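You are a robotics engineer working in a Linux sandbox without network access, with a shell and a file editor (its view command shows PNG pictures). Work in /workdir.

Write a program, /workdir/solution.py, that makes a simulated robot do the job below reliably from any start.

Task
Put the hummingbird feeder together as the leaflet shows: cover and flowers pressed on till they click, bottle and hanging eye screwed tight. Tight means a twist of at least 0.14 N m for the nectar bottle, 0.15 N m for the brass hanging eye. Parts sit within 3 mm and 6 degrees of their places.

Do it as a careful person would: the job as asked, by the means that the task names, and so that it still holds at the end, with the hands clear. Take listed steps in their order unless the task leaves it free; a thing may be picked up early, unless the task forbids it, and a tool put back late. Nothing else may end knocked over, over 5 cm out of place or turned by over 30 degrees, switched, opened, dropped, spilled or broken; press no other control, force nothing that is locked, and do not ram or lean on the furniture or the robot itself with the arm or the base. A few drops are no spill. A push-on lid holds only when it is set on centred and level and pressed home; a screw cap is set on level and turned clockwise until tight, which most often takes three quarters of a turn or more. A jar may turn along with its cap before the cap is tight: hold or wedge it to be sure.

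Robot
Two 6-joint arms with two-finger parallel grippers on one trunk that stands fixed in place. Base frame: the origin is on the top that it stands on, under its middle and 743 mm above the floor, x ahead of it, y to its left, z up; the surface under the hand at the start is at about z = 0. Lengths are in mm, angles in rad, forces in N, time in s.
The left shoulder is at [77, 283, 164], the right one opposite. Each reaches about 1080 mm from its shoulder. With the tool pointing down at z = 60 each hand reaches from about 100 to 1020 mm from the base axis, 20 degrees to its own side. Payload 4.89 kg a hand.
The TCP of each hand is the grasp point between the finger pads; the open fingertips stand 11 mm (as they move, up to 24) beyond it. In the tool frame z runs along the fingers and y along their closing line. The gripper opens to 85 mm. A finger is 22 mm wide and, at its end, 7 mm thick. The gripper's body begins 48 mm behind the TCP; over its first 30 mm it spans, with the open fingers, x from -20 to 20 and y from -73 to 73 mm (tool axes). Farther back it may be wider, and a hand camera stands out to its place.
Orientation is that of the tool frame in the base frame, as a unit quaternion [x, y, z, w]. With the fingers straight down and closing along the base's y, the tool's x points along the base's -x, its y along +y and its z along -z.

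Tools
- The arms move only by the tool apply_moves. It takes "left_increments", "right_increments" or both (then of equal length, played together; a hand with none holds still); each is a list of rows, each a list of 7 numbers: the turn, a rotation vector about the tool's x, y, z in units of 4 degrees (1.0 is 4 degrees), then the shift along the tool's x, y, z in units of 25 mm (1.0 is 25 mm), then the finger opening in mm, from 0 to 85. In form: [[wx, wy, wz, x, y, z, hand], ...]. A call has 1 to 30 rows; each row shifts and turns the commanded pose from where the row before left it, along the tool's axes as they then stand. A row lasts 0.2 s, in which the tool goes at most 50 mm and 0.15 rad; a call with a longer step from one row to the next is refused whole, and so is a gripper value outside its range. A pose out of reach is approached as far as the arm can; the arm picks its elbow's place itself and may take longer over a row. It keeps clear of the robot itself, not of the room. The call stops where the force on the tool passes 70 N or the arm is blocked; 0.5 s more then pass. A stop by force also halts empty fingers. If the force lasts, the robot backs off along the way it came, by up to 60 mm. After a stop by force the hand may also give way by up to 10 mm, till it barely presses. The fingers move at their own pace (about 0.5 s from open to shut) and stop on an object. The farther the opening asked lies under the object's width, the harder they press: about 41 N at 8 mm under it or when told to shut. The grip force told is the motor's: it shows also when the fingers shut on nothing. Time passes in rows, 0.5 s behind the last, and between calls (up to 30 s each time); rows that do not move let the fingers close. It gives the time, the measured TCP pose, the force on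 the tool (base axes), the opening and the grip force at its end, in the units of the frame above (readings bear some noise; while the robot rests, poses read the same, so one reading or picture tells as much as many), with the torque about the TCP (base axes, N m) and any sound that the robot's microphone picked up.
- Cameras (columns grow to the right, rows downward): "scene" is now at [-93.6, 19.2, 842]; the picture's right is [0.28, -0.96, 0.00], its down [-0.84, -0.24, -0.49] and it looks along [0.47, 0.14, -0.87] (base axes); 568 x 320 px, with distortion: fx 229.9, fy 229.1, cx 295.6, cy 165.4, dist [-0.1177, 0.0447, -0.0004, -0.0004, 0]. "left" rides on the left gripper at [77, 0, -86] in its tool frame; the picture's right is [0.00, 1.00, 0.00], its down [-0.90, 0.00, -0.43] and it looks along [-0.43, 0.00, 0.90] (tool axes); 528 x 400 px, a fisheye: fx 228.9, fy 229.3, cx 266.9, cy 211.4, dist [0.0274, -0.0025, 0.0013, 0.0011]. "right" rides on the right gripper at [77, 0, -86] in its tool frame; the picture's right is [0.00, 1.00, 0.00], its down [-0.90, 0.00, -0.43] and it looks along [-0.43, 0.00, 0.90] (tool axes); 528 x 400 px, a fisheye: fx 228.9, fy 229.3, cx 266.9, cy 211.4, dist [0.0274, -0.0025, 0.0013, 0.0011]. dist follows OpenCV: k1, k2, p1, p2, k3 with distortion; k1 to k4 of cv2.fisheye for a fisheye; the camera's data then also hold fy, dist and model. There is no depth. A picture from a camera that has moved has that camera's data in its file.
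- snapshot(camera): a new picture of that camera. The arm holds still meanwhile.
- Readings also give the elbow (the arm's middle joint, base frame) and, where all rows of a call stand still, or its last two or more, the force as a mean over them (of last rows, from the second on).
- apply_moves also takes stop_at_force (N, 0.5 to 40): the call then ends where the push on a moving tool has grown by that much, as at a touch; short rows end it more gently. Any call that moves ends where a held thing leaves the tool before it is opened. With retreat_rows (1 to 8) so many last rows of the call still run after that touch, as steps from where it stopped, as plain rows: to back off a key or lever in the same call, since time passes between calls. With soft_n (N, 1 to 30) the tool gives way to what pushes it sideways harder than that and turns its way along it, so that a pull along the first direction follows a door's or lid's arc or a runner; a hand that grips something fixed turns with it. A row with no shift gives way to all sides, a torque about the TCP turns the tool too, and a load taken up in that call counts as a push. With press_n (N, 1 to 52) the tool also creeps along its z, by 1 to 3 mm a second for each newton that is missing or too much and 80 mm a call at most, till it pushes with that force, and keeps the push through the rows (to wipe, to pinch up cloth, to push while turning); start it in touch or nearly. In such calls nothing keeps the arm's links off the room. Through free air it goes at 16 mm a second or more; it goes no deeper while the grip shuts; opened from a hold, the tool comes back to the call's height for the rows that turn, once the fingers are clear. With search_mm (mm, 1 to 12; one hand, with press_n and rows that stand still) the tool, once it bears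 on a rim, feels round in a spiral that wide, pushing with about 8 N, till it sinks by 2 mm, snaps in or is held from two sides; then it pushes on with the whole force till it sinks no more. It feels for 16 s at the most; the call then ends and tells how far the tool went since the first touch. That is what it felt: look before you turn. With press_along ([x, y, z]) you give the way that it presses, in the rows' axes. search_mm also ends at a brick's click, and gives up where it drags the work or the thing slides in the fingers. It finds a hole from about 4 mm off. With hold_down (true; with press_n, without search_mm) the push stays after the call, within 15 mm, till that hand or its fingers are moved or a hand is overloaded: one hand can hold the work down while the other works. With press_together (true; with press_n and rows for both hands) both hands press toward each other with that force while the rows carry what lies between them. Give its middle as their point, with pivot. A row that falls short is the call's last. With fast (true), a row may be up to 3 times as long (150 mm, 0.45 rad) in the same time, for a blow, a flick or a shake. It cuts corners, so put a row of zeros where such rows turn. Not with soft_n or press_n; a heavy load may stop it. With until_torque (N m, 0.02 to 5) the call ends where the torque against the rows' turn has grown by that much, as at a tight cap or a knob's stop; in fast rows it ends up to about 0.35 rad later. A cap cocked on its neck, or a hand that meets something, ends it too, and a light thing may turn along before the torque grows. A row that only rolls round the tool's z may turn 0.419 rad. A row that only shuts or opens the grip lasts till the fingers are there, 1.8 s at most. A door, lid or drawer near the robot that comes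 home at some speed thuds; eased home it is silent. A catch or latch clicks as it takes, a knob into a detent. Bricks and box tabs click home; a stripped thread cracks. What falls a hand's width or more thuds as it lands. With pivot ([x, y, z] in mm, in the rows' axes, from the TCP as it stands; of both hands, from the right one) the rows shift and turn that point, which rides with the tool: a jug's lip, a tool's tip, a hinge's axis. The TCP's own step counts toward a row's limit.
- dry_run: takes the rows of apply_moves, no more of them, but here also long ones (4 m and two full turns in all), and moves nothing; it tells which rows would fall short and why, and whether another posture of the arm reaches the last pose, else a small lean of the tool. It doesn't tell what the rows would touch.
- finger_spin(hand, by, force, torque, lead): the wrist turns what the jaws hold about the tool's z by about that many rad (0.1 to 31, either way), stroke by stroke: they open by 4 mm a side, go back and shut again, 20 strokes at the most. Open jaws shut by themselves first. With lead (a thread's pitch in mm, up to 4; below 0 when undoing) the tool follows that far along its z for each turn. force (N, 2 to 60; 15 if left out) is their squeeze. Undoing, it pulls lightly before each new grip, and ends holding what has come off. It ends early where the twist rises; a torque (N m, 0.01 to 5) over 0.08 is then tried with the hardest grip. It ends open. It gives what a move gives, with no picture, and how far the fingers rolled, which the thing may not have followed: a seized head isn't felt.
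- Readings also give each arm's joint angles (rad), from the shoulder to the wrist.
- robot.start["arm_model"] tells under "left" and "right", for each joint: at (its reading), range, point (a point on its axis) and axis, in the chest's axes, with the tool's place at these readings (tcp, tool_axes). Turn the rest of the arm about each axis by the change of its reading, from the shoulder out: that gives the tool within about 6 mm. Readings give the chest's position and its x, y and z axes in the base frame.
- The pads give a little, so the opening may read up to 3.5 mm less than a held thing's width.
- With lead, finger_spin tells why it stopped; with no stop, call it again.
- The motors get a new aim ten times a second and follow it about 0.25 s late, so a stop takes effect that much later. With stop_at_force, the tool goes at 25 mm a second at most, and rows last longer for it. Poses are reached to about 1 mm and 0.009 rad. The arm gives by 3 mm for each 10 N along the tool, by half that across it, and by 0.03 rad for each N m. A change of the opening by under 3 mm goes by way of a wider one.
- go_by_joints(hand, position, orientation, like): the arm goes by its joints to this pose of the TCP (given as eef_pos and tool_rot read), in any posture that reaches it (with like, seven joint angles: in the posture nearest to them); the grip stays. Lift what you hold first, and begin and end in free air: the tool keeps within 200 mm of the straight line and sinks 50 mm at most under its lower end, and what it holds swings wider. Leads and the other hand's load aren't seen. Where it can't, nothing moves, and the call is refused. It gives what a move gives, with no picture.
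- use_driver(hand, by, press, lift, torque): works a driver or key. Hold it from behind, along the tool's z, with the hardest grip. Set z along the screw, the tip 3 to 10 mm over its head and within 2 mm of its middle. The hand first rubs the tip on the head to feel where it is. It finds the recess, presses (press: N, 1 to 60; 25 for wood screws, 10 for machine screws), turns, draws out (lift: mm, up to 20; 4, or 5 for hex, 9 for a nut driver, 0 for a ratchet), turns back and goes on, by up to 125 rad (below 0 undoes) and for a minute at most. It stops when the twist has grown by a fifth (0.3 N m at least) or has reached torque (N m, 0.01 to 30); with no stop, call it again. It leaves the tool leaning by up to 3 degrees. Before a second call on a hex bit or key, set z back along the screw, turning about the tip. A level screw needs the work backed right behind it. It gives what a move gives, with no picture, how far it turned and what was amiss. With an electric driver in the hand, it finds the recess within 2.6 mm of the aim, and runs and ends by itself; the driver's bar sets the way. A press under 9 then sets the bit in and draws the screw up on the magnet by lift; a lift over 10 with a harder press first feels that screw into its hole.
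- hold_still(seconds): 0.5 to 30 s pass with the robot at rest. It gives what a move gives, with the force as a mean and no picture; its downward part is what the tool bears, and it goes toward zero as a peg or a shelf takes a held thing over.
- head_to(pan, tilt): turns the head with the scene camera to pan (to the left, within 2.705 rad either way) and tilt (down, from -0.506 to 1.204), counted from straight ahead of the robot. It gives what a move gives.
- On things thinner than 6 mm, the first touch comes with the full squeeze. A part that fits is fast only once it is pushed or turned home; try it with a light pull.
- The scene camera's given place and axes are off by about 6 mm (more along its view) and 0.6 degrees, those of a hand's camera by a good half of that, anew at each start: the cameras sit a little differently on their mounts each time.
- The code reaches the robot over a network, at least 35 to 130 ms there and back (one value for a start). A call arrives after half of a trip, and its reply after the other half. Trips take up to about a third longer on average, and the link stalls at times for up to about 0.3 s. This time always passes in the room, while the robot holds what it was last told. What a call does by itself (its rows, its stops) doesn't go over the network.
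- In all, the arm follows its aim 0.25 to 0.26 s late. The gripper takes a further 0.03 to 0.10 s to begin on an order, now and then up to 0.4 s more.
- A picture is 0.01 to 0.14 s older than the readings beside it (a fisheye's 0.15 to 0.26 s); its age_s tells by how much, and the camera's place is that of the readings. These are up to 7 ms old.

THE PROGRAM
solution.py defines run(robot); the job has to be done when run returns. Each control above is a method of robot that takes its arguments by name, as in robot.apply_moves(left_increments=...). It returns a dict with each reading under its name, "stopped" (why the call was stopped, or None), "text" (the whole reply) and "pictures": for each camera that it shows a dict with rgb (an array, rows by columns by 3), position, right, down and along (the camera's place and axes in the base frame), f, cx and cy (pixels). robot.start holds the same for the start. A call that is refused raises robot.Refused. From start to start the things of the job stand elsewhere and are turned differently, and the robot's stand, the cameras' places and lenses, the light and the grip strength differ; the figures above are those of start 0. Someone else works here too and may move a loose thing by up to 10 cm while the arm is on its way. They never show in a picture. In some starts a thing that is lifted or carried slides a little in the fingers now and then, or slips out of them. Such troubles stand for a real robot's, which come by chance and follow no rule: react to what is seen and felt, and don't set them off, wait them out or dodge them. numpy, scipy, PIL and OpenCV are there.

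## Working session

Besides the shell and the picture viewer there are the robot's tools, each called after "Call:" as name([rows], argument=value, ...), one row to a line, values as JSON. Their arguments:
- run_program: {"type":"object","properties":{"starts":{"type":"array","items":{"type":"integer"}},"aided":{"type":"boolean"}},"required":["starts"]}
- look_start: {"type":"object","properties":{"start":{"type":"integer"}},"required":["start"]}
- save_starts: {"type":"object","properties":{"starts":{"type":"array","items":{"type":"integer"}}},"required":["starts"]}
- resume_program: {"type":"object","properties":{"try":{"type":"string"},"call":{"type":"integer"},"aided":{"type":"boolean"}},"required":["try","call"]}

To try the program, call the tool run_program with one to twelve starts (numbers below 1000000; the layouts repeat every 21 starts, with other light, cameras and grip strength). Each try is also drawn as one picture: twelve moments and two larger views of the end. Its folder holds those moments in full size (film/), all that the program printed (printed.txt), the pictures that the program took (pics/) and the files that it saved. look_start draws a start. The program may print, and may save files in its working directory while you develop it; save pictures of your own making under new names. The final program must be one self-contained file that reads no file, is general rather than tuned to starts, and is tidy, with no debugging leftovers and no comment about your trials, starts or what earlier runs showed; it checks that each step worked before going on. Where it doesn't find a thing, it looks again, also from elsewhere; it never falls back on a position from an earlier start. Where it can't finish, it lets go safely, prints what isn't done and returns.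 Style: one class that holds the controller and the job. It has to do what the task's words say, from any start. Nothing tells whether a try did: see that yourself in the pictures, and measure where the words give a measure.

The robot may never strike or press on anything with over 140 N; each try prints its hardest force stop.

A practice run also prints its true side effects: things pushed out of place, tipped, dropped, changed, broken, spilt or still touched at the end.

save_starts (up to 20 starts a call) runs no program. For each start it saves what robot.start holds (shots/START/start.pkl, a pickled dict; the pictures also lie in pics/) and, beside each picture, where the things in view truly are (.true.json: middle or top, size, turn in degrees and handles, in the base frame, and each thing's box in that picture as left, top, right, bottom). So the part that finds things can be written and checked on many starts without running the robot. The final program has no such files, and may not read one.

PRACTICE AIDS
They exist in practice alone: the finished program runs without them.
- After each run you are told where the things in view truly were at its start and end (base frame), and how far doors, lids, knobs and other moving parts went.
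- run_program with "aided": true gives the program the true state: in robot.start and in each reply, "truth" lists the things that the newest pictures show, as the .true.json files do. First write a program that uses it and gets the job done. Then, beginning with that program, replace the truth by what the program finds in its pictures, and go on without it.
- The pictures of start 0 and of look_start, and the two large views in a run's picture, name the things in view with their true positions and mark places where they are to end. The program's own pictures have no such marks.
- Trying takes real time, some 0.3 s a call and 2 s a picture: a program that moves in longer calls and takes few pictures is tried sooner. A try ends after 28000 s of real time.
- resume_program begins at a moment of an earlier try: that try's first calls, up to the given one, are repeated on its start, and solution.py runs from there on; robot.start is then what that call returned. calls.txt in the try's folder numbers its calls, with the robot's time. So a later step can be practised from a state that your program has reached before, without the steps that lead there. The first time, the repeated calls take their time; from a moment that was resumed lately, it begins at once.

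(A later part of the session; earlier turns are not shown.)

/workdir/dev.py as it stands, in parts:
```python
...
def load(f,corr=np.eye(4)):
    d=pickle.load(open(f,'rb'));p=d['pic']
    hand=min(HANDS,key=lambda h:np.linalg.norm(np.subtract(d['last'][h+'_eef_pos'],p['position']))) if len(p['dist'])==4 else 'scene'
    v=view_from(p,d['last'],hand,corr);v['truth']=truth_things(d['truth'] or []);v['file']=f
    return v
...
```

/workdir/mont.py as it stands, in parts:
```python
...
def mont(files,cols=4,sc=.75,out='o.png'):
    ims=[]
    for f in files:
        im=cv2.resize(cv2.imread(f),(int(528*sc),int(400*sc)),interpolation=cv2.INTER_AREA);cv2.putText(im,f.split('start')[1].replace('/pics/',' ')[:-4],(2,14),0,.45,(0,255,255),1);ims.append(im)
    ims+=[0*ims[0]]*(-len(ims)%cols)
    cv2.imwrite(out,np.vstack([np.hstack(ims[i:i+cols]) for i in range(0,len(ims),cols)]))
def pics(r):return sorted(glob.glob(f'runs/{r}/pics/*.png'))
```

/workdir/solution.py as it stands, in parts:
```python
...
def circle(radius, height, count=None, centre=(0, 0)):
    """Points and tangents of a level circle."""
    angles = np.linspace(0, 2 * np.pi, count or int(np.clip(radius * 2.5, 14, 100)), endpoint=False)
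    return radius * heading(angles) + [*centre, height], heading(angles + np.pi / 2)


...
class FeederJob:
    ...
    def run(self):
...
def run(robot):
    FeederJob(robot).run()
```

Call:
run_program(starts=[424,425,426,427,428,429,430,431,432,433,434,435])

```text
start 424: the program ran to its end; ended at 921 s after 556 calls; force stops 0; side effects: none; picture: runs/064_start424/film.png
truly, at the start (base frame, mm): nectar dish middle [238.0, 35.0, 15.0], turned -87.0 degrees; copper rain roof middle [211.0, 450.0, 18.0], turned 171.0 degrees; ant moat cup middle [318.0, 315.0, 14.0], turned -141.0 degrees; feeder cover middle [159.0, 260.0, 14.0], turned -102.0 degrees; feeding flower middle [124.0, -293.0, 10.0], turned -153.0 degrees; feeding flower middle [98.0, -183.0, 10.0], turned -146.0 degrees; feeding flower middle [95.0, -50.0, 10.0], turned -170.0 degrees; feeding flower middle [78.0, -208.0, 10.0], turned -102.0 degrees; nectar bottle middle [410.0, -139.0, 96.0], turned -172.0 degrees; brass hanging eye middle [310.0, 205.0, 23.0], turned -93.0 degrees; leaflet middle [504.0, 352.0, 133.0], turned -86.0 degrees
truly, at the end (base frame, mm): nectar dish middle [232.0, 30.0, 15.0], turned -114.0 degrees; copper rain roof middle [232.0, 31.0, 174.0], turned 130.0 degrees; ant moat cup middle [232.0, 32.0, 205.0], turned -170.0 degrees; feeder cover middle [232.0, 31.0, 37.0], turned -114.0 degrees; feeding flower middle [190.0, 49.0, 36.0], turned -161.0 degrees; feeding flower middle [274.0, 12.0, 36.0], turned -29.0 degrees; feeding flower middle [214.0, -11.0, 36.0], turned 136.0 degrees; feeding flower middle [251.0, 73.0, 36.0], turned -81.0 degrees; nectar bottle middle [232.0, 31.0, 130.0], turned -16.0 degrees; brass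 hanging eye middle [232.0, 31.0, 242.0], turned -21.0 degrees
Trying again: the fingers did not shut on the feeder cover
Trying again: the feeder cover slipped out of the fingers
The nectar bottle holds against 0.22 N m.
The hanging eye holds against 0.21 N m.
The feeder is put together.

start 425: the program ran to its end; ended at 802 s after 459 calls; force stops 0; side effects: none; picture: runs/064_start425/film.png
truly, at the start (base frame, mm): nectar dish middle [267.0, 157.0, 15.0], turned -70.0 degrees; copper rain roof middle [367.0, 587.0, 18.0], turned -83.0 degrees; ant moat cup middle [200.0, 427.0, 14.0], turned -177.0 degrees; feeder cover middle [363.0, 381.0, 14.0], turned 28.0 degrees; feeding flower middle [411.0, -116.0, 10.0], turned 7.0 degrees; feeding flower middle [187.0, -75.0, 10.0], turned -118.0 degrees; feeding flower middle [338.0, -182.0, 10.0], turned -173.0 degrees; feeding flower middle [226.0, -149.0, 10.0], turned -147.0 degrees; nectar bottle middle [330.0, -65.0, 102.0], turned -90.0 degrees; brass hanging eye middle [149.0, 345.0, 23.0], turned -86.0 degrees; drying block middle [305.0, -65.0, 10.0], turned -90.0 degrees
truly, at the end (base frame, mm): nectar dish middle [275.0, 155.0, 15.0], turned -76.0 degrees; copper rain roof middle [275.0, 155.0, 174.0], turned -160.0 degrees; ant moat cup middle [275.0, 155.0, 205.0], turned 130.0 degrees; feeder cover middle [275.0, 156.0, 37.0], turned 15.0 degrees; feeding flower middle [263.0, 200.0, 36.0], turned 37.0 degrees; feeding flower middle [320.0, 167.0, 36.0], turned -118.0 degrees; feeding flower middle [287.0, 111.0, 36.0], turned -174.0 degrees; feeding flower middle [231.0, 144.0, 36.0], turned -136.0 degrees; nectar bottle middle [275.0, 156.0, 130.0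], turned 73.0 degrees; brass hanging eye middle [275.0, 156.0, 242.0], turned -16.0 degrees
Trying again: the feeder cover slipped out of the fingers
The nectar bottle holds against 0.22 N m.
The hanging eye holds against 0.22 N m.
The feeder is put together.

start 426: the program ran to its end; ended at 748 s after 460 calls; force stops 0; side effects: none; picture: runs/064_start426/film.png
truly, at the start (base frame, mm): nectar dish middle [364.0, 110.0, 15.0], turned -78.0 degrees; copper rain roof middle [206.0, 526.0, 18.0], turned 104.0 degrees; ant moat cup middle [274.0, 286.0, 14.0], turned -104.0 degrees; feeder cover middle [437.0, 370.0, 14.0], turned -166.0 degrees; feeding flower middle [209.0, 241.0, 10.0], turned -107.0 degrees; feeding flower middle [202.0, -103.0, 10.0], turned 71.0 degrees; feeding flower middle [419.0, -78.0, 10.0], turned 133.0 degrees; feeding flower middle [399.0, -138.0, 10.0], turned 84.0 degrees; nectar bottle middle [156.0, 108.0, 96.0], turned -128.0 degrees; brass hanging eye middle [191.0, 183.0, 23.0], turned -166.0 degrees; leaflet middle [669.0, 291.0, 133.0], turned -81.0 degrees; drying block middle [305.0, -115.0, 10.0], turned -90.0 degrees
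truly, at the end (base frame, mm): nectar dish middle [361.0, 112.0, 15.0], turned -89.0 degrees; copper rain roof middle [361.0, 113.0, 174.0], turned 17.0 degrees; ant moat cup middle [361.0, 113.0, 205.0], turned -140.0 degrees; feeder cover middle [361.0, 113.0, 37.0], turned -178.0 degrees; feeding flower middle [363.0, 67.0, 36.0], turned -157.0 degrees; feeding flower middle [360.0, 158.0, 36.0], turned 87.0 degrees; feeding flower middle [407.0, 114.0, 36.0], turned 135.0 degrees; feeding flower middle [315.0, 111.0, 36.0], turned 101.0 degrees; nectar bottle middle [361.0, 113.0, 130.0], turned -9.0 degrees; brass hanging eye middle [361.0, 112.0, 242.0], turned -13.0 degrees
Trying again: the fingers did not shut on the feeding flower
The nectar bottle holds against 0.21 N m.
The hanging eye holds against 0.20 N m.
The feeder is put together.

start 427: the program ran to its end; ended at 891 s after 533 calls; force stops 0; side effects: none; picture: runs/064_start427/film.png
truly, at the start (base frame, mm): nectar dish middle [306.0, 135.0, 15.0], turned -90.0 degrees; copper rain roof middle [287.0, 653.0, 18.0], turned -161.0 degrees; ant moat cup middle [109.0, 294.0, 14.0], turned 174.0 degrees; feeder cover middle [327.0, 356.0, 14.0], turned -4.0 degrees; feeding flower middle [287.0, -183.0, 10.0], turned 178.0 degrees; feeding flower middle [389.0, -67.0, 12.0], turned 56.0 degrees; feeding flower middle [380.0, -156.0, 9.0], turned 31.0 degrees; feeding flower middle [425.0, 9.0, 10.0], turned -106.0 degrees; nectar bottle middle [186.0, -37.0, 96.0], turned -21.0 degrees; brass hanging eye middle [351.0, 499.0, 23.0], turned 60.0 degrees; drying block middle [305.0, -65.0, 10.0], turned -90.0 degrees; leaflet middle [564.0, 377.0, 133.0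], turned -77.0 degrees
truly, at the end (base frame, mm): nectar dish middle [304.0, 141.0, 15.0], turned -101.0 degrees; copper rain roof middle [304.0, 142.0, 174.0], turned 65.0 degrees; ant moat cup middle [303.0, 142.0, 205.0], turned 177.0 degrees; feeder cover middle [304.0, 142.0, 37.0], turned -10.0 degrees; feeding flower middle [259.0, 150.0, 36.0], turned 66.0 degrees; feeding flower middle [296.0, 96.0, 36.0], turned 61.0 degrees; feeding flower middle [349.0, 133.0, 36.0], turned -102.0 degrees; nectar bottle middle [304.0, 142.0, 130.0], turned 119.0 degrees; brass hanging eye middle [304.0, 142.0, 242.0], turned 80.0 degrees
Trying again: the fingers did not shut on the feeding flower
The nectar bottle holds against 0.20 N m.
Trying again: the rain roof slipped out of the fingers
The hanging eye holds against 0.21 N m.
The feeder is put together.

start 428: the program ran to its end; ended at 791 s after 456 calls; force stops 0; side effects: none; picture: runs/064_start428/film.png
truly, at the start (base frame, mm): nectar dish middle [318.0, 42.0, 15.0], turned -85.0 degrees; copper rain roof middle [285.0, 527.0, 18.0], turned 143.0 degrees; ant moat cup middle [104.0, 223.0, 14.0], turned -161.0 degrees; feeder cover middle [387.0, 240.0, 14.0], turned -158.0 degrees; feeding flower middle [162.0, -204.0, 10.0], turned -109.0 degrees; feeding flower middle [164.0, -50.0, 10.0], turned -133.0 degrees; feeding flower middle [175.0, -127.0, 10.0], turned 43.0 degrees; feeding flower middle [388.0, -133.0, 10.0], turned -156.0 degrees; nectar bottle middle [420.0, -218.0, 96.0], turned 71.0 degrees; brass hanging eye middle [211.0, 280.0, 23.0], turned -90.0 degrees; leaflet middle [634.0, 316.0, 133.0], turned -86.0 degrees; drying block middle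 [305.0, -165.0, 10.0], turned -90.0 degrees
truly, at the end (base frame, mm): nectar dish middle [313.0, 52.0, 15.0], turned -115.0 degrees; copper rain roof middle [314.0, 53.0, 174.0], turned 24.0 degrees; ant moat cup middle [314.0, 53.0, 205.0], turned 155.0 degrees; feeder cover middle [313.0, 53.0, 37.0], turned 155.0 degrees; feeding flower middle [294.0, 11.0, 36.0], turned -159.0 degrees; feeding flower middle [271.0, 72.0, 36.0], turned -173.0 degrees; feeding flower middle [332.0, 95.0, 36.0], turned 49.0 degrees; feeding flower middle [355.0, 34.0, 36.0], turned -151.0 degrees; nectar bottle middle [313.0, 53.0, 130.0], turned -135.0 degrees; brass hanging eye middle [313.0, 53.0, 242.0], turned -26.0 degrees
The nectar bottle holds against 0.22 N m.
The hanging eye holds against 0.23 N m.
The feeder is put together.

start 429: the program ran to its end; ended at 790 s after 511 calls; force stops 0; side effects: none; picture: runs/064_start429/film.png
truly, at the start (base frame, mm): nectar dish middle [325.0, 150.0, 15.0], turned -90.0 degrees; copper rain roof middle [282.0, 643.0, 18.0], turned -118.0 degrees; ant moat cup middle [182.0, 326.0, 14.0], turned -9.0 degrees; feeder cover middle [377.0, 378.0, 14.0], turned 21.0 degrees; feeding flower middle [456.0, 205.0, 10.0], turned 180.0 degrees; feeding flower middle [402.0, -63.0, 10.0], turned 172.0 degrees; feeding flower middle [343.0, -187.0, 9.0], turned 136.0 degrees; feeding flower middle [197.0, 101.0, 10.0], turned 136.0 degrees; nectar bottle middle [122.0, -124.0, 96.0], turned -145.0 degrees; brass hanging eye middle [181.0, 211.0, 23.0], turned 10.0 degrees; leaflet middle [624.0, 382.0, 133.0], turned -93.0 degrees; drying block middle [305.0, -65.0, 10.0], turned -90.0 degrees
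truly, at the end (base frame, mm): nectar dish middle [329.0, 152.0, 15.0], turned -117.0 degrees; copper rain roof middle [329.0, 152.0, 174.0], turned 130.0 degrees; ant moat cup middle [329.0, 152.0, 205.0], turned -95.0 degrees; feeder cover middle [329.0, 152.0, 37.0], turned -26.0 degrees; feeding flower middle [371.0, 133.0, 36.0], turned 156.0 degrees; feeding flower middle [349.0, 194.0, 36.0], turned 178.0 degrees; feeding flower middle [288.0, 172.0, 36.0], turned 165.0 degrees; feeding flower middle [309.0, 111.0, 36.0], turned 95.0 degrees; nectar bottle middle [329.0, 152.0, 130.0], turned -22.0 degrees; brass hanging eye middle [329.0, 153.0, 242.0], turned 173.0 degrees
The nectar bottle holds against 0.21 N m.
Trying again: the fingers did not shut on the rain roof
The hanging eye holds against 0.20 N m.
The feeder is put together.

start 430: the program ran to its end; ended at 734 s after 451 calls; force stops 0; side effects: none; picture: runs/064_start430/film.png
truly, at the start (base frame, mm): nectar dish middle [334.0, 184.0, 15.0], turned -88.0 degrees; copper rain roof middle [342.0, 637.0, 18.0], turned -108.0 degrees; ant moat cup middle [93.0, 264.0, 14.0], turned 38.0 degrees; feeder cover middle [244.0, 430.0, 14.0], turned -172.0 degrees; feeding flower middle [195.0, 95.0, 10.0], turned 39.0 degrees; feeding flower middle [203.0, 28.0, 10.0], turned -101.0 degrees; feeding flower middle [452.0, 48.0, 10.0], turned -74.0 degrees; feeding flower middle [200.0, -57.0, 10.0], turned -150.0 degrees; nectar bottle middle [363.0, -217.0, 96.0], turned 151.0 degrees; brass hanging eye middle [387.0, 339.0, 23.0], turned -180.0 degrees; leaflet middle [603.0, 437.0, 133.0], turned -89.0 degrees; drying block middle [333.0, -104.0, 10.0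], turned -101.0 degrees
truly, at the end (base frame, mm): nectar dish middle [327.0, 191.0, 15.0], turned -114.0 degrees; copper rain roof middle [327.0, 192.0, 174.0], turned 163.0 degrees; ant moat cup middle [327.0, 192.0, 205.0], turned 10.0 degrees; feeder cover middle [328.0, 192.0, 37.0], turned 67.0 degrees; feeding flower middle [370.0, 173.0, 36.0], turned 0.0 degrees; feeding flower middle [346.0, 234.0, 36.0], turned -101.0 degrees; feeding flower middle [309.0, 149.0, 36.0], turned -83.0 degrees; feeding flower middle [285.0, 210.0, 36.0], turned -158.0 degrees; nectar bottle middle [328.0, 192.0, 130.0], turned -51.0 degrees; brass hanging eye middle [328.0, 191.0, 242.0], turned -21.0 degrees
Trying again: the feeder cover slipped out of the fingers
Trying again: the feeder cover turned in the fingers
While setting a part down: the feeder cover slipped out of the fingers
The nectar bottle holds against 0.22 N m.
The hanging eye holds against 0.21 N m.
The feeder is put together.

start 431: the program ran to its end; ended at 779 s after 459 calls; force stops 0; side effects: none; picture: runs/064_start431/film.png
truly, at the start (base frame, mm): nectar dish middle [280.0, 91.0, 15.0], turned -90.0 degrees; copper rain roof middle [380.0, 577.0, 18.0], turned 56.0 degrees; ant moat cup middle [170.0, 373.0, 14.0], turned 123.0 degrees; feeder cover middle [345.0, 317.0, 14.0], turned -101.0 degrees; feeding flower middle [448.0, 66.0, 10.0], turned 65.0 degrees; feeding flower middle [222.0, -172.0, 10.0], turned 166.0 degrees; feeding flower middle [352.0, -91.0, 10.0], turned 14.0 degrees; feeding flower middle [172.0, -50.0, 10.0], turned -90.0 degrees; nectar bottle middle [500.0, -128.0, 96.0], turned -80.0 degrees; brass hanging eye middle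 [103.0, 226.0, 23.0], turned 138.0 degrees; leaflet middle [629.0, 403.0, 133.0], turned -97.0 degrees; drying block middle [417.0, -127.0, 10.0], turned -110.0 degrees
truly, at the end (base frame, mm): nectar dish middle [281.0, 90.0, 15.0], turned -114.0 degrees; copper rain roof middle [282.0, 90.0, 174.0], turned -34.0 degrees; ant moat cup middle [282.0, 90.0, 205.0], turned 106.0 degrees; feeder cover middle [282.0, 90.0, 37.0], turned -114.0 degrees; feeding flower middle [300.0, 132.0, 36.0], turned 57.0 degrees; feeding flower middle [263.0, 48.0, 36.0], turned -173.0 degrees; feeding flower middle [239.0, 109.0, 36.0], turned 47.0 degrees; feeding flower middle [324.0, 72.0, 36.0], turned -128.0 degrees; nectar bottle middle [282.0, 90.0, 130.0], turned 76.0 degrees; brass hanging eye middle [281.0, 90.0, 242.0], turned 173.0 degrees
The nectar bottle holds against 0.21 N m.
Trying again: the hanging eye is not home yet
A snap joint has sprung open. Pressing it home again.
The hanging eye holds against 0.21 N m.
The feeder is put together.

start 432: the program ran to its end; ended at 681 s after 402 calls; force stops 0; side effects: none; picture: runs/064_start432/film.png
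truly, at the start (base frame, mm): nectar dish middle [225.0, 140.0, 15.0], turned -6.0 degrees; copper rain roof middle [259.0, 588.0, 18.0], turned 156.0 degrees; ant moat cup middle [431.0, 563.0, 14.0], turned 116.0 degrees; feeder cover middle [301.0, 333.0, 14.0], turned -103.0 degrees; feeding flower middle [204.0, -31.0, 10.0], turned 92.0 degrees; feeding flower middle [293.0, -192.0, 10.0], turned -113.0 degrees; feeding flower middle [425.0, -60.0, 10.0], turned -158.0 degrees; feeding flower middle [204.0, -93.0, 10.0], turned 168.0 degrees; nectar bottle middle [373.0, 87.0, 96.0], turned -164.0 degrees; brass hanging eye middle [509.0, 181.0, 23.0], turned 84.0 degrees; drying block middle [305.0, -65.0, 10.0], turned -90.0 degrees; leaflet middle [642.0, 438.0, 133.0], turned -84.0 degrees
truly, at the end (base frame, mm): nectar dish middle [218.0, 140.0, 15.0], turned -25.0 degrees; copper rain roof middle [218.0, 141.0, 174.0], turned 36.0 degrees; ant moat cup middle [218.0, 140.0, 205.0], turned 27.0 degrees; feeder cover middle [218.0, 140.0, 37.0], turned -115.0 degrees; feeding flower middle [198.0, 99.0, 36.0], turned 82.0 degrees; feeding flower middle [176.0, 160.0, 36.0], turned -109.0 degrees; feeding flower middle [259.0, 121.0, 36.0], turned -159.0 degrees; feeding flower middle [237.0, 182.0, 36.0], turned 151.0 degrees; nectar bottle middle [218.0, 140.0, 130.0], turned -18.0 degrees; brass hanging eye middle [217.0, 140.0, 242.0], turned 174.0 degrees
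The nectar bottle holds against 0.21 N m.
The hanging eye holds against 0.20 N m.
The feeder is put together.

start 433: the program ran to its end; ended at 752 s after 457 calls; force stops 0; side effects: none; picture: runs/064_start433/film.png
truly, at the start (base frame, mm): nectar dish middle [331.0, 151.0, 15.0], turned -98.0 degrees; copper rain roof middle [352.0, 649.0, 18.0], turned -150.0 degrees; ant moat cup middle [176.0, 377.0, 14.0], turned 50.0 degrees; feeder cover middle [337.0, 372.0, 14.0], turned 115.0 degrees; feeding flower middle [213.0, -198.0, 10.0], turned 163.0 degrees; feeding flower middle [175.0, 109.0, 10.0], turned -22.0 degrees; feeding flower middle [271.0, -208.0, 10.0], turned 60.0 degrees; feeding flower middle [409.0, -119.0, 10.0], turned 150.0 degrees; nectar bottle middle [165.0, -52.0, 96.0], turned -22.0 degrees; brass hanging eye middle [323.0, 497.0, 23.0], turned 111.0 degrees; drying block middle [305.0, -65.0, 10.0], turned -90.0 degrees
truly, at the end (base frame, mm): nectar dish middle [336.0, 160.0, 15.0], turned -121.0 degrees; copper rain roof middle [337.0, 160.0, 174.0], turned 120.0 degrees; ant moat cup middle [337.0, 160.0, 205.0], turned 12.0 degrees; feeder cover middle [336.0, 160.0, 37.0], turned 59.0 degrees; feeding flower middle [297.0, 184.0, 36.0], turned 177.0 degrees; feeding flower middle [375.0, 136.0, 36.0], turned 75.0 degrees; feeding flower middle [312.0, 121.0, 36.0], turned 149.0 degrees; nectar bottle middle [336.0, 160.0, 130.0], turned 98.0 degrees; brass hanging eye middle [336.0, 160.0, 242.0], turned 74.0 degrees
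The nectar bottle holds against 0.21 N m.
The hanging eye holds against 0.21 N m.
The feeder is put together.

start 434: the program ran to its end; ended at 689 s after 431 calls; force stops 0; side effects: none; picture: runs/064_start434/film.png
truly, at the start (base frame, mm): nectar dish middle [253.0, 121.0, 15.0], turned 44.0 degrees; copper rain roof middle [-108.0, -119.0, 18.0], turned -65.0 degrees; ant moat cup middle [96.0, -238.0, 14.0], turned 167.0 degrees; feeder cover middle [153.0, -80.0, 14.0], turned -43.0 degrees; feeding flower middle [321.0, 361.0, 10.0], turned -142.0 degrees; feeding flower middle [494.0, 334.0, 10.0], turned -127.0 degrees; feeding flower middle [182.0, 250.0, 10.0], turned -121.0 degrees; feeding flower middle [332.0, 4.0, 10.0], turned 106.0 degrees; nectar bottle middle [463.0, 81.0, 96.0], turned 166.0 degrees; brass hanging eye middle [117.0, 21.0, 23.0], turned 53.0 degrees; drying block middle [396.0, 262.0, 10.0], turned 45.0 degrees
truly, at the end (base frame, mm): nectar dish middle [256.0, 118.0, 15.0], turned 18.0 degrees; copper rain roof middle [256.0, 117.0, 174.0], turned -115.0 degrees; ant moat cup middle [256.0, 117.0, 205.0], turned -106.0 degrees; feeder cover middle [256.0, 118.0, 37.0], turned -72.0 degrees; feeding flower middle [300.0, 132.0, 36.0], turned 176.0 degrees; feeding flower middle [242.0, 161.0, 36.0], turned -110.0 degrees; feeding flower middle [270.0, 74.0, 36.0], turned 166.0 degrees; feeding flower middle [212.0, 104.0, 36.0], turned 94.0 degrees; nectar bottle middle [256.0, 118.0, 130.0], turned -57.0 degrees; brass hanging eye middle [256.0, 118.0, 242.0], turned 166.0 degrees
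The nectar bottle holds against 0.21 N m.
The hanging eye holds against 0.22 N m.
The feeder is put together.

start 435: the program ran to its end; ended at 795 s after 488 calls; force stops 0; side effects: none; picture: runs/064_start435/film.png
truly, at the start (base frame, mm): nectar dish middle [260.0, 30.0, 15.0], turned 142.0 degrees; copper rain roof middle [-163.0, -289.0, 18.0], turned 141.0 degrees; ant moat cup middle [233.0, -179.0, 14.0], turned 33.0 degrees; feeder cover middle [78.0, -121.0, 14.0], turned 45.0 degrees; feeding flower middle [525.0, 138.0, 10.0], turned 14.0 degrees; feeding flower middle [319.0, 206.0, 10.0], turned 98.0 degrees; feeding flower middle [361.0, 251.0, 10.0], turned 118.0 degrees; feeding flower middle [298.0, 274.0, 10.0], turned 75.0 degrees; nectar bottle middle [422.0, -68.0, 96.0], turned 32.0 degrees; brass hanging eye middle [107.0, -11.0, 23.0], turned 148.0 degrees; drying block middle [407.0, 189.0, 10.0], turned 44.0 degrees
truly, at the end (base frame, mm): nectar dish middle [255.0, 30.0, 15.0], turned 119.0 degrees; copper rain roof middle [255.0, 30.0, 174.0], turned 90.0 degrees; ant moat cup middle [255.0, 31.0, 205.0], turned 52.0 degrees; feeder cover middle [255.0, 30.0, 37.0], turned 29.0 degrees; feeding flower middle [278.0, -10.0, 36.0], turned -46.0 degrees; feeding flower middle [233.0, 70.0, 36.0], turned 39.0 degrees; feeding flower middle [296.0, 52.0, 36.0], turned 59.0 degrees; feeding flower middle [215.0, 8.0, 36.0], turned 44.0 degrees; nectar bottle middle [255.0, 30.0, 130.0], turned -174.0 degrees; brass hanging eye middle [255.0, 30.0, 242.0], turned 165.0 degrees
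A snap joint has sprung open. Pressing it home again.
The nectar bottle holds against 0.21 N m.
The hanging eye holds against 0.21 N m.
The feeder is put together.
```

View /workdir/runs/064_start427/film.png

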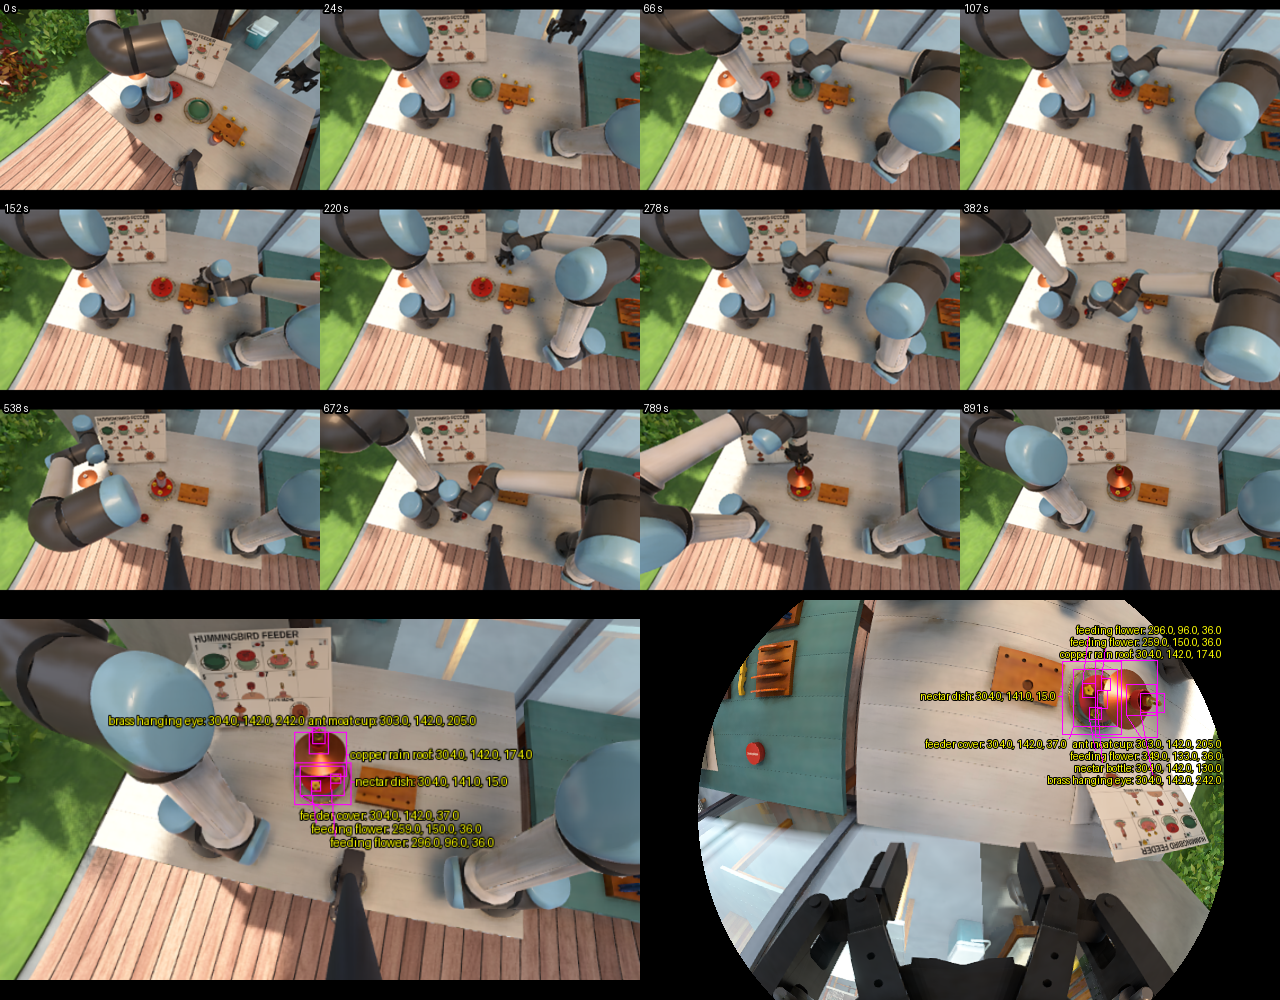

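```bash
cd /workdir; cp solution.py v/solution_064.py; cp -r src v/src064; ls runs/064_start427 runs/064_start427/film; ls runs/064_start427/pics | tail -8; cat mont.py
```

```text
runs/064_start427:
calls.txt
film
film.png
pics
printed.txt
solution.py

runs/064_start427/film:
00_0s.png
01_24s.png
02_66s.png
03_107s.png
04_152s.png
05_220s.png
06_278s.png
07_382s.png
08_538s.png
09_672s.png
10_789s.png
11_891s.png
554_left.json
554_left.png
561_left.json
561_left.png
567_left.json
567_left.png
583_left.json
583_left.png
import sys,cv2,numpy as np,glob
def mont(files,cols=4,sc=.75,out='o.png'):
    ims=[]
    for f in files:
        im=cv2.resize(cv2.imread(f),(int(528*sc),int(400*sc)),interpolation=cv2.INTER_AREA);cv2.putText(im,f.split('start')[1].replace('/pics/',' ')[:-4],(2,14),0,.45,(0,255,255),1);ims.append(im)
    ims+=[0*ims[0]]*(-len(ims)%cols)
    cv2.imwrite(out,np.vstack([np.hstack(ims[i:i+cols]) for i in range(0,len(ims),cols)]))
def pics(r):return sorted(glob.glob(f'runs/{r}/pics/*.png'))
```

```bash
cd /workdir; python3 -c "
from mont import *
f=[]
for s in (427,433,431,435): f+=pics(f'064_start{s}')[-4:]
mont(f)
"
```

```text
(no output)
```

View /workdir/o.png

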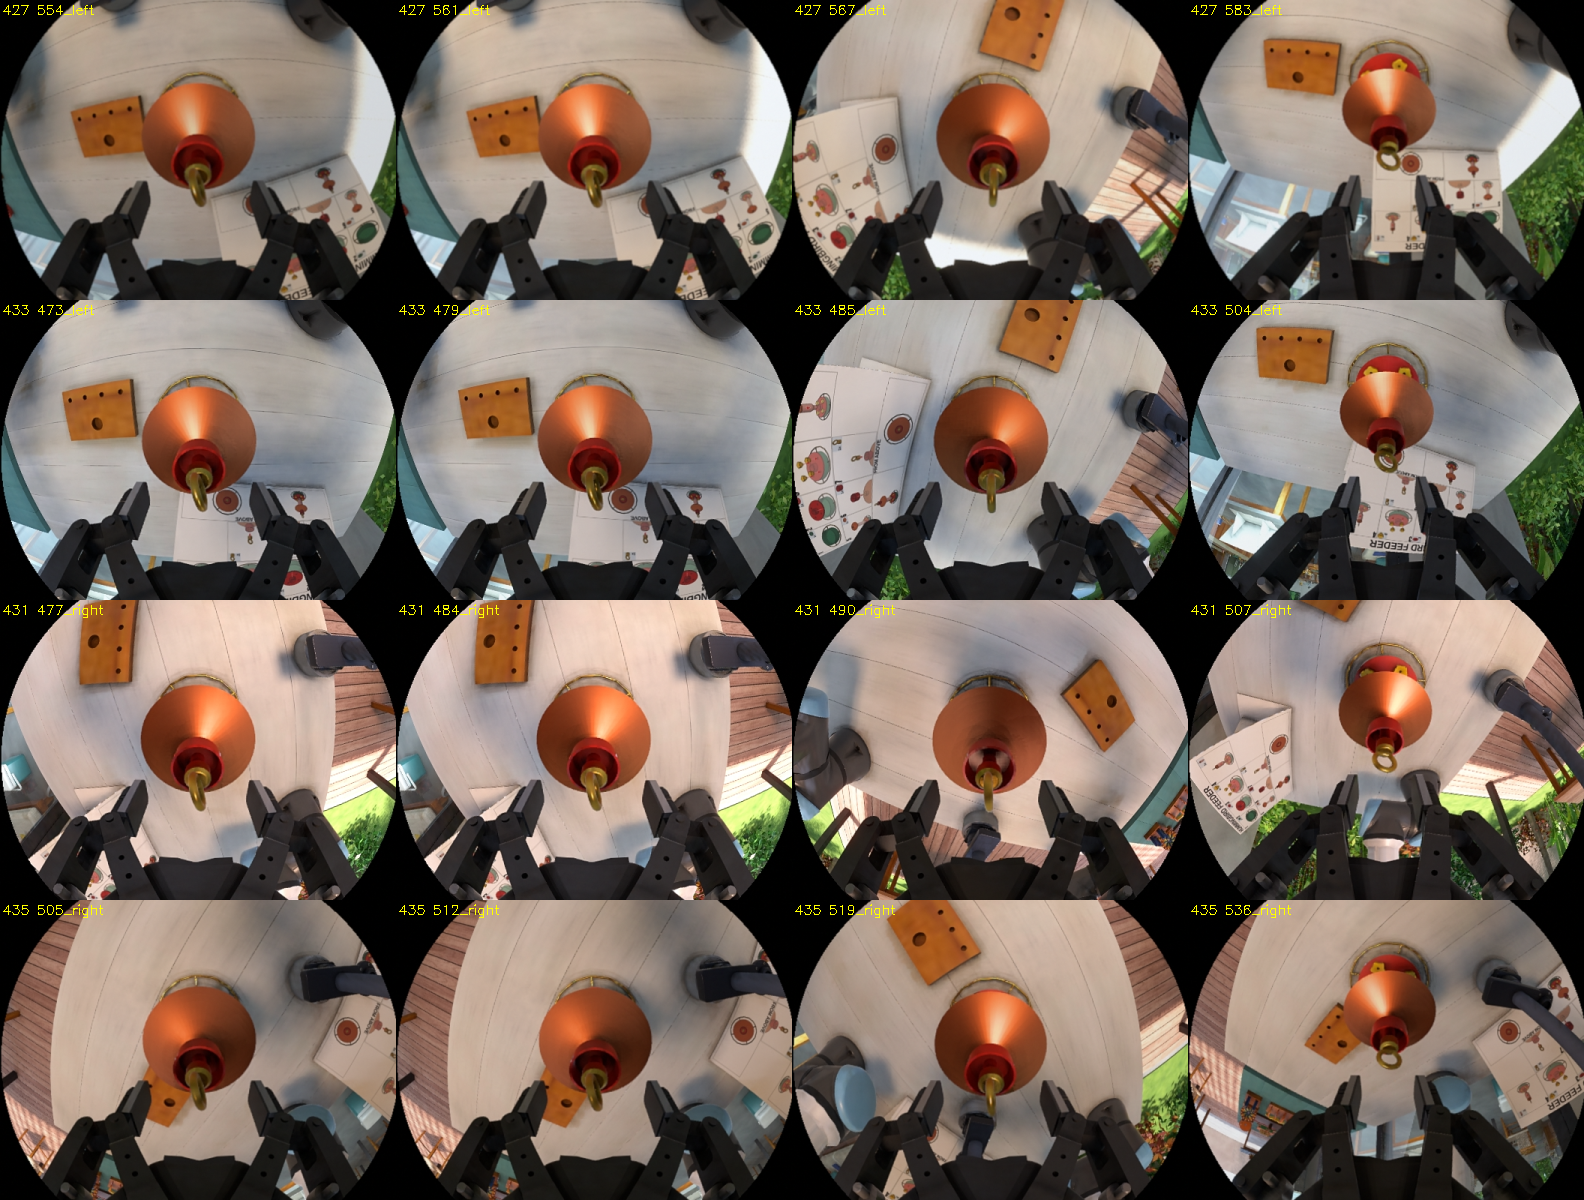

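```bash
cd /workdir; ls runs/064_start427/pics/*.png | wc -l; ls runs/064_start427/pics/*.png | xargs -n1 basename | tr '\n' ' '; echo; ls runs/064_start433/pics/*.png | xargs -n1 basename | tr '\n' ' '; echo; cat runs/064_start427/pics/583_left.json; cat runs/064_start433/pics/504_left.json; head -5 runs/064_start427/calls.txt; grep -c click runs/064_start4*/calls.txt
```

```text
85
000_left.png 000_right.png 000_scene.png 007_scene.png 009_scene.png 011_scene.png 014_right.png 018_right.png 022_right.png 025_right.png 029_right.png 035_left.png 039_left.png 046_right.png 049_right.png 053_right.png 056_right.png 063_right.png 068_right.png 078_right.png 083_right.png 091_right.png 094_right.png 100_right.png 109_right.png 120_right.png 124_right.png 127_right.png 133_right.png 143_right.png 146_right.png 151_right.png 158_right.png 169_right.png 173_right.png 184_right.png 195_right.png 198_right.png 203_right.png 212_right.png 222_right.png 225_right.png 229_right.png 234_right.png 242_right.png 252_right.png 256_right.png 265_right.png 276_right.png 281_right.png 288_right.png 297_right.png 309_right.png 314_right.png 323_right.png 330_right.png 340_right.png 350_right.png 362_right.png 369_left.png 372_left.png 375_left.png 378_left.png 383_left.png 388_left.png 400_left.png 405_left.png 415_left.png 428_left.png 434_right.png 446_right.png 455_right.png 467_right.png 472_left.png 477_left.png 485_left.png 520_left.png 528_left.png 535_left.png 541_left.png 548_left.png 554_left.png 561_left.png 567_left.png 583_left.png 
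000_left.png 000_right.png 000_scene.png 007_scene.png 009_scene.png 011_scene.png 014_right.png 018_right.png 022_right.png 025_right.png 029_right.png 035_left.png 039_left.png 046_right.png 049_right.png 053_right.png 056_right.png 063_right.png 068_right.png 081_right.png 087_right.png 094_right.png 097_right.png 103_right.png 114_right.png 132_right.png 135_right.png 140_right.png 151_right.png 162_right.png 166_right.png 171_right.png 181_right.png 192_right.png 196_right.png 201_right.png 215_right.png 227_right.png 233_right.png 239_right.png 250_right.png 263_right.png 268_right.png 279_right.png 286_right.png 296_right.png 307_right.png 320_right.png 327_left.png 330_left.png 333_left.png 336_left.png 340_left.png 346_left.png 355_left.png 367_left.png 372_right.png 380_right.png 388_right.png 401_right.png 406_left.png 410_left.png 419_left.png 439_left.png 446_left.png 454_left.png 460_left.png 466_left.png 473_left.png 479_left.png 485_left.png 504_left.png 
{"position": [170.3, 106.9, 376.8], "right": [-0.257, 0.9664, -0.0042], "down": [0.6706, 0.1815, 0.7193], "along": [0.6959, 0.1821, -0.6948], "f": 228.9, "cx": 266.9, "cy": 211.4, "fy": 229.3, "dist": [0.0274, -0.0025, 0.0013, 0.0011], "model": "fisheye", "age_s": 0.191}{"position": [202.4, 127.5, 377.6], "right": [-0.2592, 0.9659, -0.0033], "down": [0.6755, 0.1837, 0.714], "along": [0.6903, 0.1828, -0.7001], "f": 228.9, "cx": 266.9, "cy": 211.4, "fy": 229.3, "dist": [0.0274, -0.0025, 0.0013, 0.0011], "model": "fisheye", "age_s": 0.208}1 0.1 s dry_run
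2 3.1 s apply_moves
3 3.2 s dry_run
4 5.8 s apply_moves
5 7.4 s head_to
runs/064_start424/calls.txt:0
runs/064_start425/calls.txt:0
runs/064_start426/calls.txt:0
runs/064_start427/calls.txt:0
runs/064_start428/calls.txt:0
runs/064_start429/calls.txt:0
runs/064_start430/calls.txt:0
runs/064_start431/calls.txt:0
runs/064_start432/calls.txt:0
runs/064_start433/calls.txt:0
runs/064_start434/calls.txt:0
runs/064_start435/calls.txt:0
```

```bash
cd /workdir; cmp solution.py v/solution_064.py && echo same; python3 - <<'E'
import cv2,json,numpy as np
def crop(run,name,P,h=70):
    f=f'runs/{run}/pics/{name}'
    c=json.load(open(f+'.json'));im=cv2.imread(f+'.png')
    d=np.array(P)-c['position'];q=np.array([d@c['right'],d@c['down'],d@c['along']])
    K=np.array([[c['f'],0,c['cx']],[0,c['fy'],c['cy']],[0,0,1.]])
    u=cv2.fisheye.projectPoints(q.reshape(1,1,3),np.zeros(3),np.zeros(3),K,np.array(c['dist']))[0].ravel()
    o=cv2.resize(cv2.getRectSubPix(im,(2*h,2*h),tuple(map(float,u))),(280,280),interpolation=cv2.INTER_CUBIC)
    cv2.circle(o,(140,140),28,(255,255,0),1)
    cv2.putText(o,run[-3:]+' '+name,(2,14),0,.45,(0,255,255),1)
    return o
a=[crop('064_start427',n,(312,187,40)) for n in ('256_right','265_right','362_right','400_left','428_left')]
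b=[crop('064_start433',n,(360,199,40)) for n in ('227_right','233_right','320_right','346_left','367_left')]
cv2.imwrite('o.png',np.vstack([np.hstack(a),np.hstack(b)]))
E
```

```text
same
```

View /workdir/o.png

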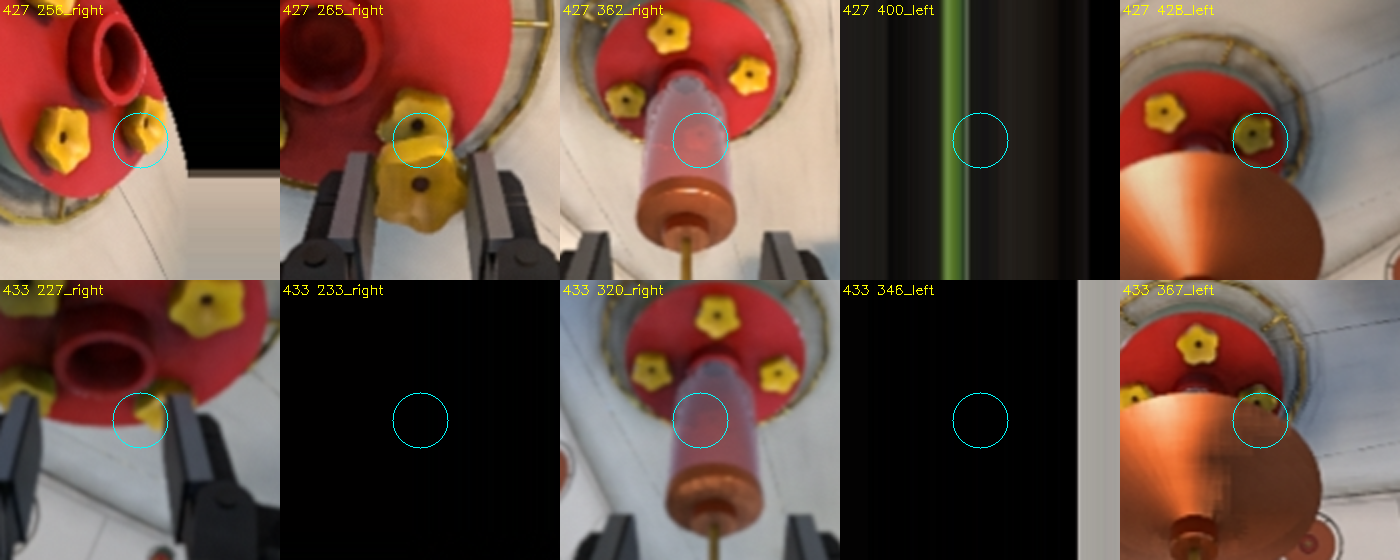

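```bash
cd /workdir; grep -n "^class \|^def run\|^import\|^from" solution.py; grep -n -i "truth\|open(\|imwrite\|pickle\|debug\|trial\|TODO\|np.save\|np.load" solution.py; grep -n "print(" solution.py; python3 -m pyflakes solution.py 2>&1 | head; sed -n 1,30p solution.py; tail -110 solution.py
```

```text
6:import contextlib
7:import functools
8:import itertools
9:import re
10:from types import SimpleNamespace
12:import cv2
13:import numpy as np
14:from scipy.spatial.transform import Rotation
788:class FeederJob:
1917:def run(robot):
447:        trial = poses_at(np.linspace(a, b, 9))
448:        shifts = np.linalg.norm(np.diff(trial[:, :3, 3], axis=0), axis=1)
449:        swings = Rotation.from_matrix(trial[1:, :3, :3] @ trial[:-1, :3, :3].transpose(0, 2, 1)).magnitude()
600:                for trial in (place + step, place - step):
601:                    value = score(trial)
603:                        best, place = value, trial
1120:        last, others, trials = patch_of(part.kind, part.pose), self.others(part), []
1129:            trial = SimpleNamespace(kind=part.kind, pose=pose)
1130:            trials.append((score + 0.4 * self.refine(trial, views, others), trial.pose))
1131:        merit, pose = max(trials, key=lambda entry: entry[0], default=(0, None))
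1370:            trial, spread = SimpleNamespace(kind=part.kind, pose=start), [0.9, 0.4, 1.5, 0.001, 0.05 if swing else 0.001, spin]
1371:            agreement = fit_edges([dict(view)], [([trial], pads, spread)], [], [0.8, 0, 0, 0, 0, 0], (8, 5, 3, 2, 1.5, 1.5))
1372:            moved, swung = abs(trial.pose[2, 3] - part.pose[2, 3]), tilt_of(inverse(part.pose) @ trial.pose)
1374:            return agreement - 0.03 * min(moved, 2.5) - 0.002 * moved - doubt, slide, trial.pose
1377:        trials = [fit_from(slide, 0) for slide in slides]
1378:        merit, slide, _ = max(trials, key=lambda trial: trial[0])
1380:        trials += [fit_from(slide, swing) for slide in slides for swing in np.arange(-6.5, 7) * 0.13]
1381:        merit, _, pose = max(trials, key=lambda trial: trial[0])
1663:        trial = SimpleNamespace(kind=part.kind, pose=self.carried())
1664:        spin_into_place([self.look(part.hand)], [trial])
1665:        if abs(wrap(yaw_of(trial.pose) - yaw_of(self.feeder[0].pose), np.pi / 2)) < 0.045 + 0.03 * part.tries:
1809:            trials = []
1811:                trial = SimpleNamespace(kind=part.kind, pose=shifted(part.pose, above * UP))
1812:                agreement = fit_edges(views, [([trial], frame(trial.pose[:3, 3]), [0.2, 0.2, 3, 0, 0, 0])], self.others(part))
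1813:                trials.append((agreement * (self.shows(trial, views[0]) > 0.2), trial.pose[2, 3]))
1814:            if max(trials)[0] > 0.3:
1815:                part.pose[2, 3] = max(trials)[1]
1764:                print(f"The {NAMES[part.kind]} holds against {torque:.2f} N m.")
1797:                print("A snap joint has sprung open. Pressing it home again.")
1858:            print(f"The {NAMES[kind]} looks home, but was not heard to click.")
1882:                print(f"While setting a part down: {trouble}")
1891:                print(f"Trying again: {trouble}")
1910:            print("The feeder is put together.")
1912:            print(f"Not done: {trouble}")
python3.13: No module named pyflakes
"""Puts the hummingbird feeder together: cover, four flowers, bottle, roof, ant moat, hanging eye.

Parts are found by colour in the scene and hand pictures and then measured by fitting their
outlines. Lengths are in mm, angles in rad, forces in N, torques in N m. A frame is a 4 x 4 matrix.
"""
import contextlib
import functools
import itertools
import re
from types import SimpleNamespace

import cv2
import numpy as np
from scipy.spatial.transform import Rotation

UP = np.array([0.0, 0.0, 1.0])
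HANDS = ("left", "right")


# ---------------------------------------------------------------- frames

def unit(v):
    v = np.asarray(v, float)
    return v / (np.linalg.norm(v, axis=-1, keepdims=True) + 1e-12)


def turn(vector):
    return Rotation.from_rotvec(vector).as_matrix()


            trials = []
            for above in {0, 3, max(round(left_at - home), 0)}:
                trial = SimpleNamespace(kind=part.kind, pose=shifted(part.pose, above * UP))
                agreement = fit_edges(views, [([trial], frame(trial.pose[:3, 3]), [0.2, 0.2, 3, 0, 0, 0])], self.others(part))
                trials.append((agreement * (self.shows(trial, views[0]) > 0.2), trial.pose[2, 3]))
            if max(trials)[0] > 0.3:
                part.pose[2, 3] = max(trials)[1]
                return True
        self.feeder.remove(part)
        part.pose = frame(part.pose[:3, 3] * [1, 1, 0])
        return False

    def grip_again(self, part):
        """Takes hold of a part that is on the feeder but not yet home."""
        choice = self.best_grasp(part, [part.hand])
        if choice:
            self.fingers(part.hand, choice[2])
        if not (choice and self.travel(part.hand, choice[1] @ frame(-HOVER * UP)) and self.fit_feeder([self.look(part.hand)])):
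            raise RuntimeError(f"no way back to the {NAMES[part.kind]}")
        self.grip(part, *(self.best_grasp(part, [part.hand]) or choice))
        self.feeder.remove(part)
        part.axis = part.pose[:2, 3]

    def mount(self, kind):
        """Puts one part on the feeder, makes it fast, and checks by ear and by sight that it is home."""
        self.mend()
        part, fresh = self.feeder[-1], self.feeder[-1].fast
        if fresh:
            part = self.fetch(kind)
            part.heard, part.turned = len(self.sounds), 0.0
            part.seated = any(self.feel_in(part, self.bring(part)) and self.lined_up(part) for _ in range(3))
            if not part.seated:
                raise RuntimeError(f"the {NAMES[kind]} does not go in")
        else:
            self.grip_again(part)
        if kind in PITCH:
            taken = self.screw(part)
        else:
            self.press(part)
            taken = kind not in SNAPS or self.clicked(part)
        leeway = 2.0 if not self.clicked(part) else 5.0 if part.pose[2, 3] < FITS[kind][3] + 2.5 else 3.0
        part.opening = part.width + 8 if kind == "flower" else part.opening
        self.let_go()
        if not self.inspect(part):
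            raise RuntimeError(f"the {NAMES[kind]} did not stay on")
        part.fast = (taken or kind in SNAPS and not fresh) and part.pose[2, 3] < FITS[kind][3] + leeway
        if not part.fast:
            raise RuntimeError(f"the {NAMES[kind]} is not home yet")
        if not taken:
            print(f"The {NAMES[kind]} looks home, but was not heard to click.")
        part.pose[2, 3] = FITS[kind][3]

    def free_hand(self, anywhere):
        """Sets down what is held, on a free spot or else right where it is. A part that is in its seat stays there."""
        if self.held and not self.held.seated:
            if not anywhere:
                over_feeder = gap(self.carried(), self.feeder[0].pose) < 60
                self.lift(max(self.feeder_top() + 20 - self.held.pose[2, 3], 0) * over_feeder)
                return self.put_down()
            self.lower(shifted(self.held.pose, -(self.held.pose[2, 3] + 20) * UP), 3.0, 4.0)
        part, self.held, self.dropped = self.held or self.dropped, None, None
        if part:
            self.release(part)
            self.back_off(part.hand)
            if not ((part.seated or self.over_seat(part)) and self.inspect(part)):
                part.pose = frame(part.pose[:3, 3] * [1, 1, 0])

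    def recover(self):
        """Leaves the hands empty and free after a step that went wrong."""
        for number in range(5):
            try:
                return self.free_hand(anywhere=number > 2)
            except self.troubles as trouble:
                print(f"While setting a part down: {trouble}")

    def attempt(self, times, step, *arguments):
        """Tries a step until it works. Tells whether it did."""
        for _ in range(times):
            try:
                step(*arguments)
                return True
            except self.troubles as trouble:
                print(f"Trying again: {trouble}")
                self.recover()
        return False

    def assemble(self):
        if not self.attempt(2, self.survey):
            raise RuntimeError("no part is on, as the table could not be looked over")
        for number, kind in enumerate(ORDER):
            for later in ORDER[number + 1:] if kind == "bottle" else ():
                self.attempt(3, self.set_out, later)
            if not self.attempt(8, self.mount, kind):
                raise RuntimeError("still to go on: " + ", ".join(NAMES[kind] for kind in ORDER[number:]))
        self.mend(anyway=True)
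        if self.sprung():
            raise RuntimeError("all parts are on, but a snap joint has sprung open")

    def run(self):
        try:
            self.assemble()
            print("The feeder is put together.")
        except self.troubles as trouble:
            print(f"Not done: {trouble}")
        for hand in HANDS:
            self.attempt(2, self.park, hand)


def run(robot):
    FeederJob(robot).run()
```

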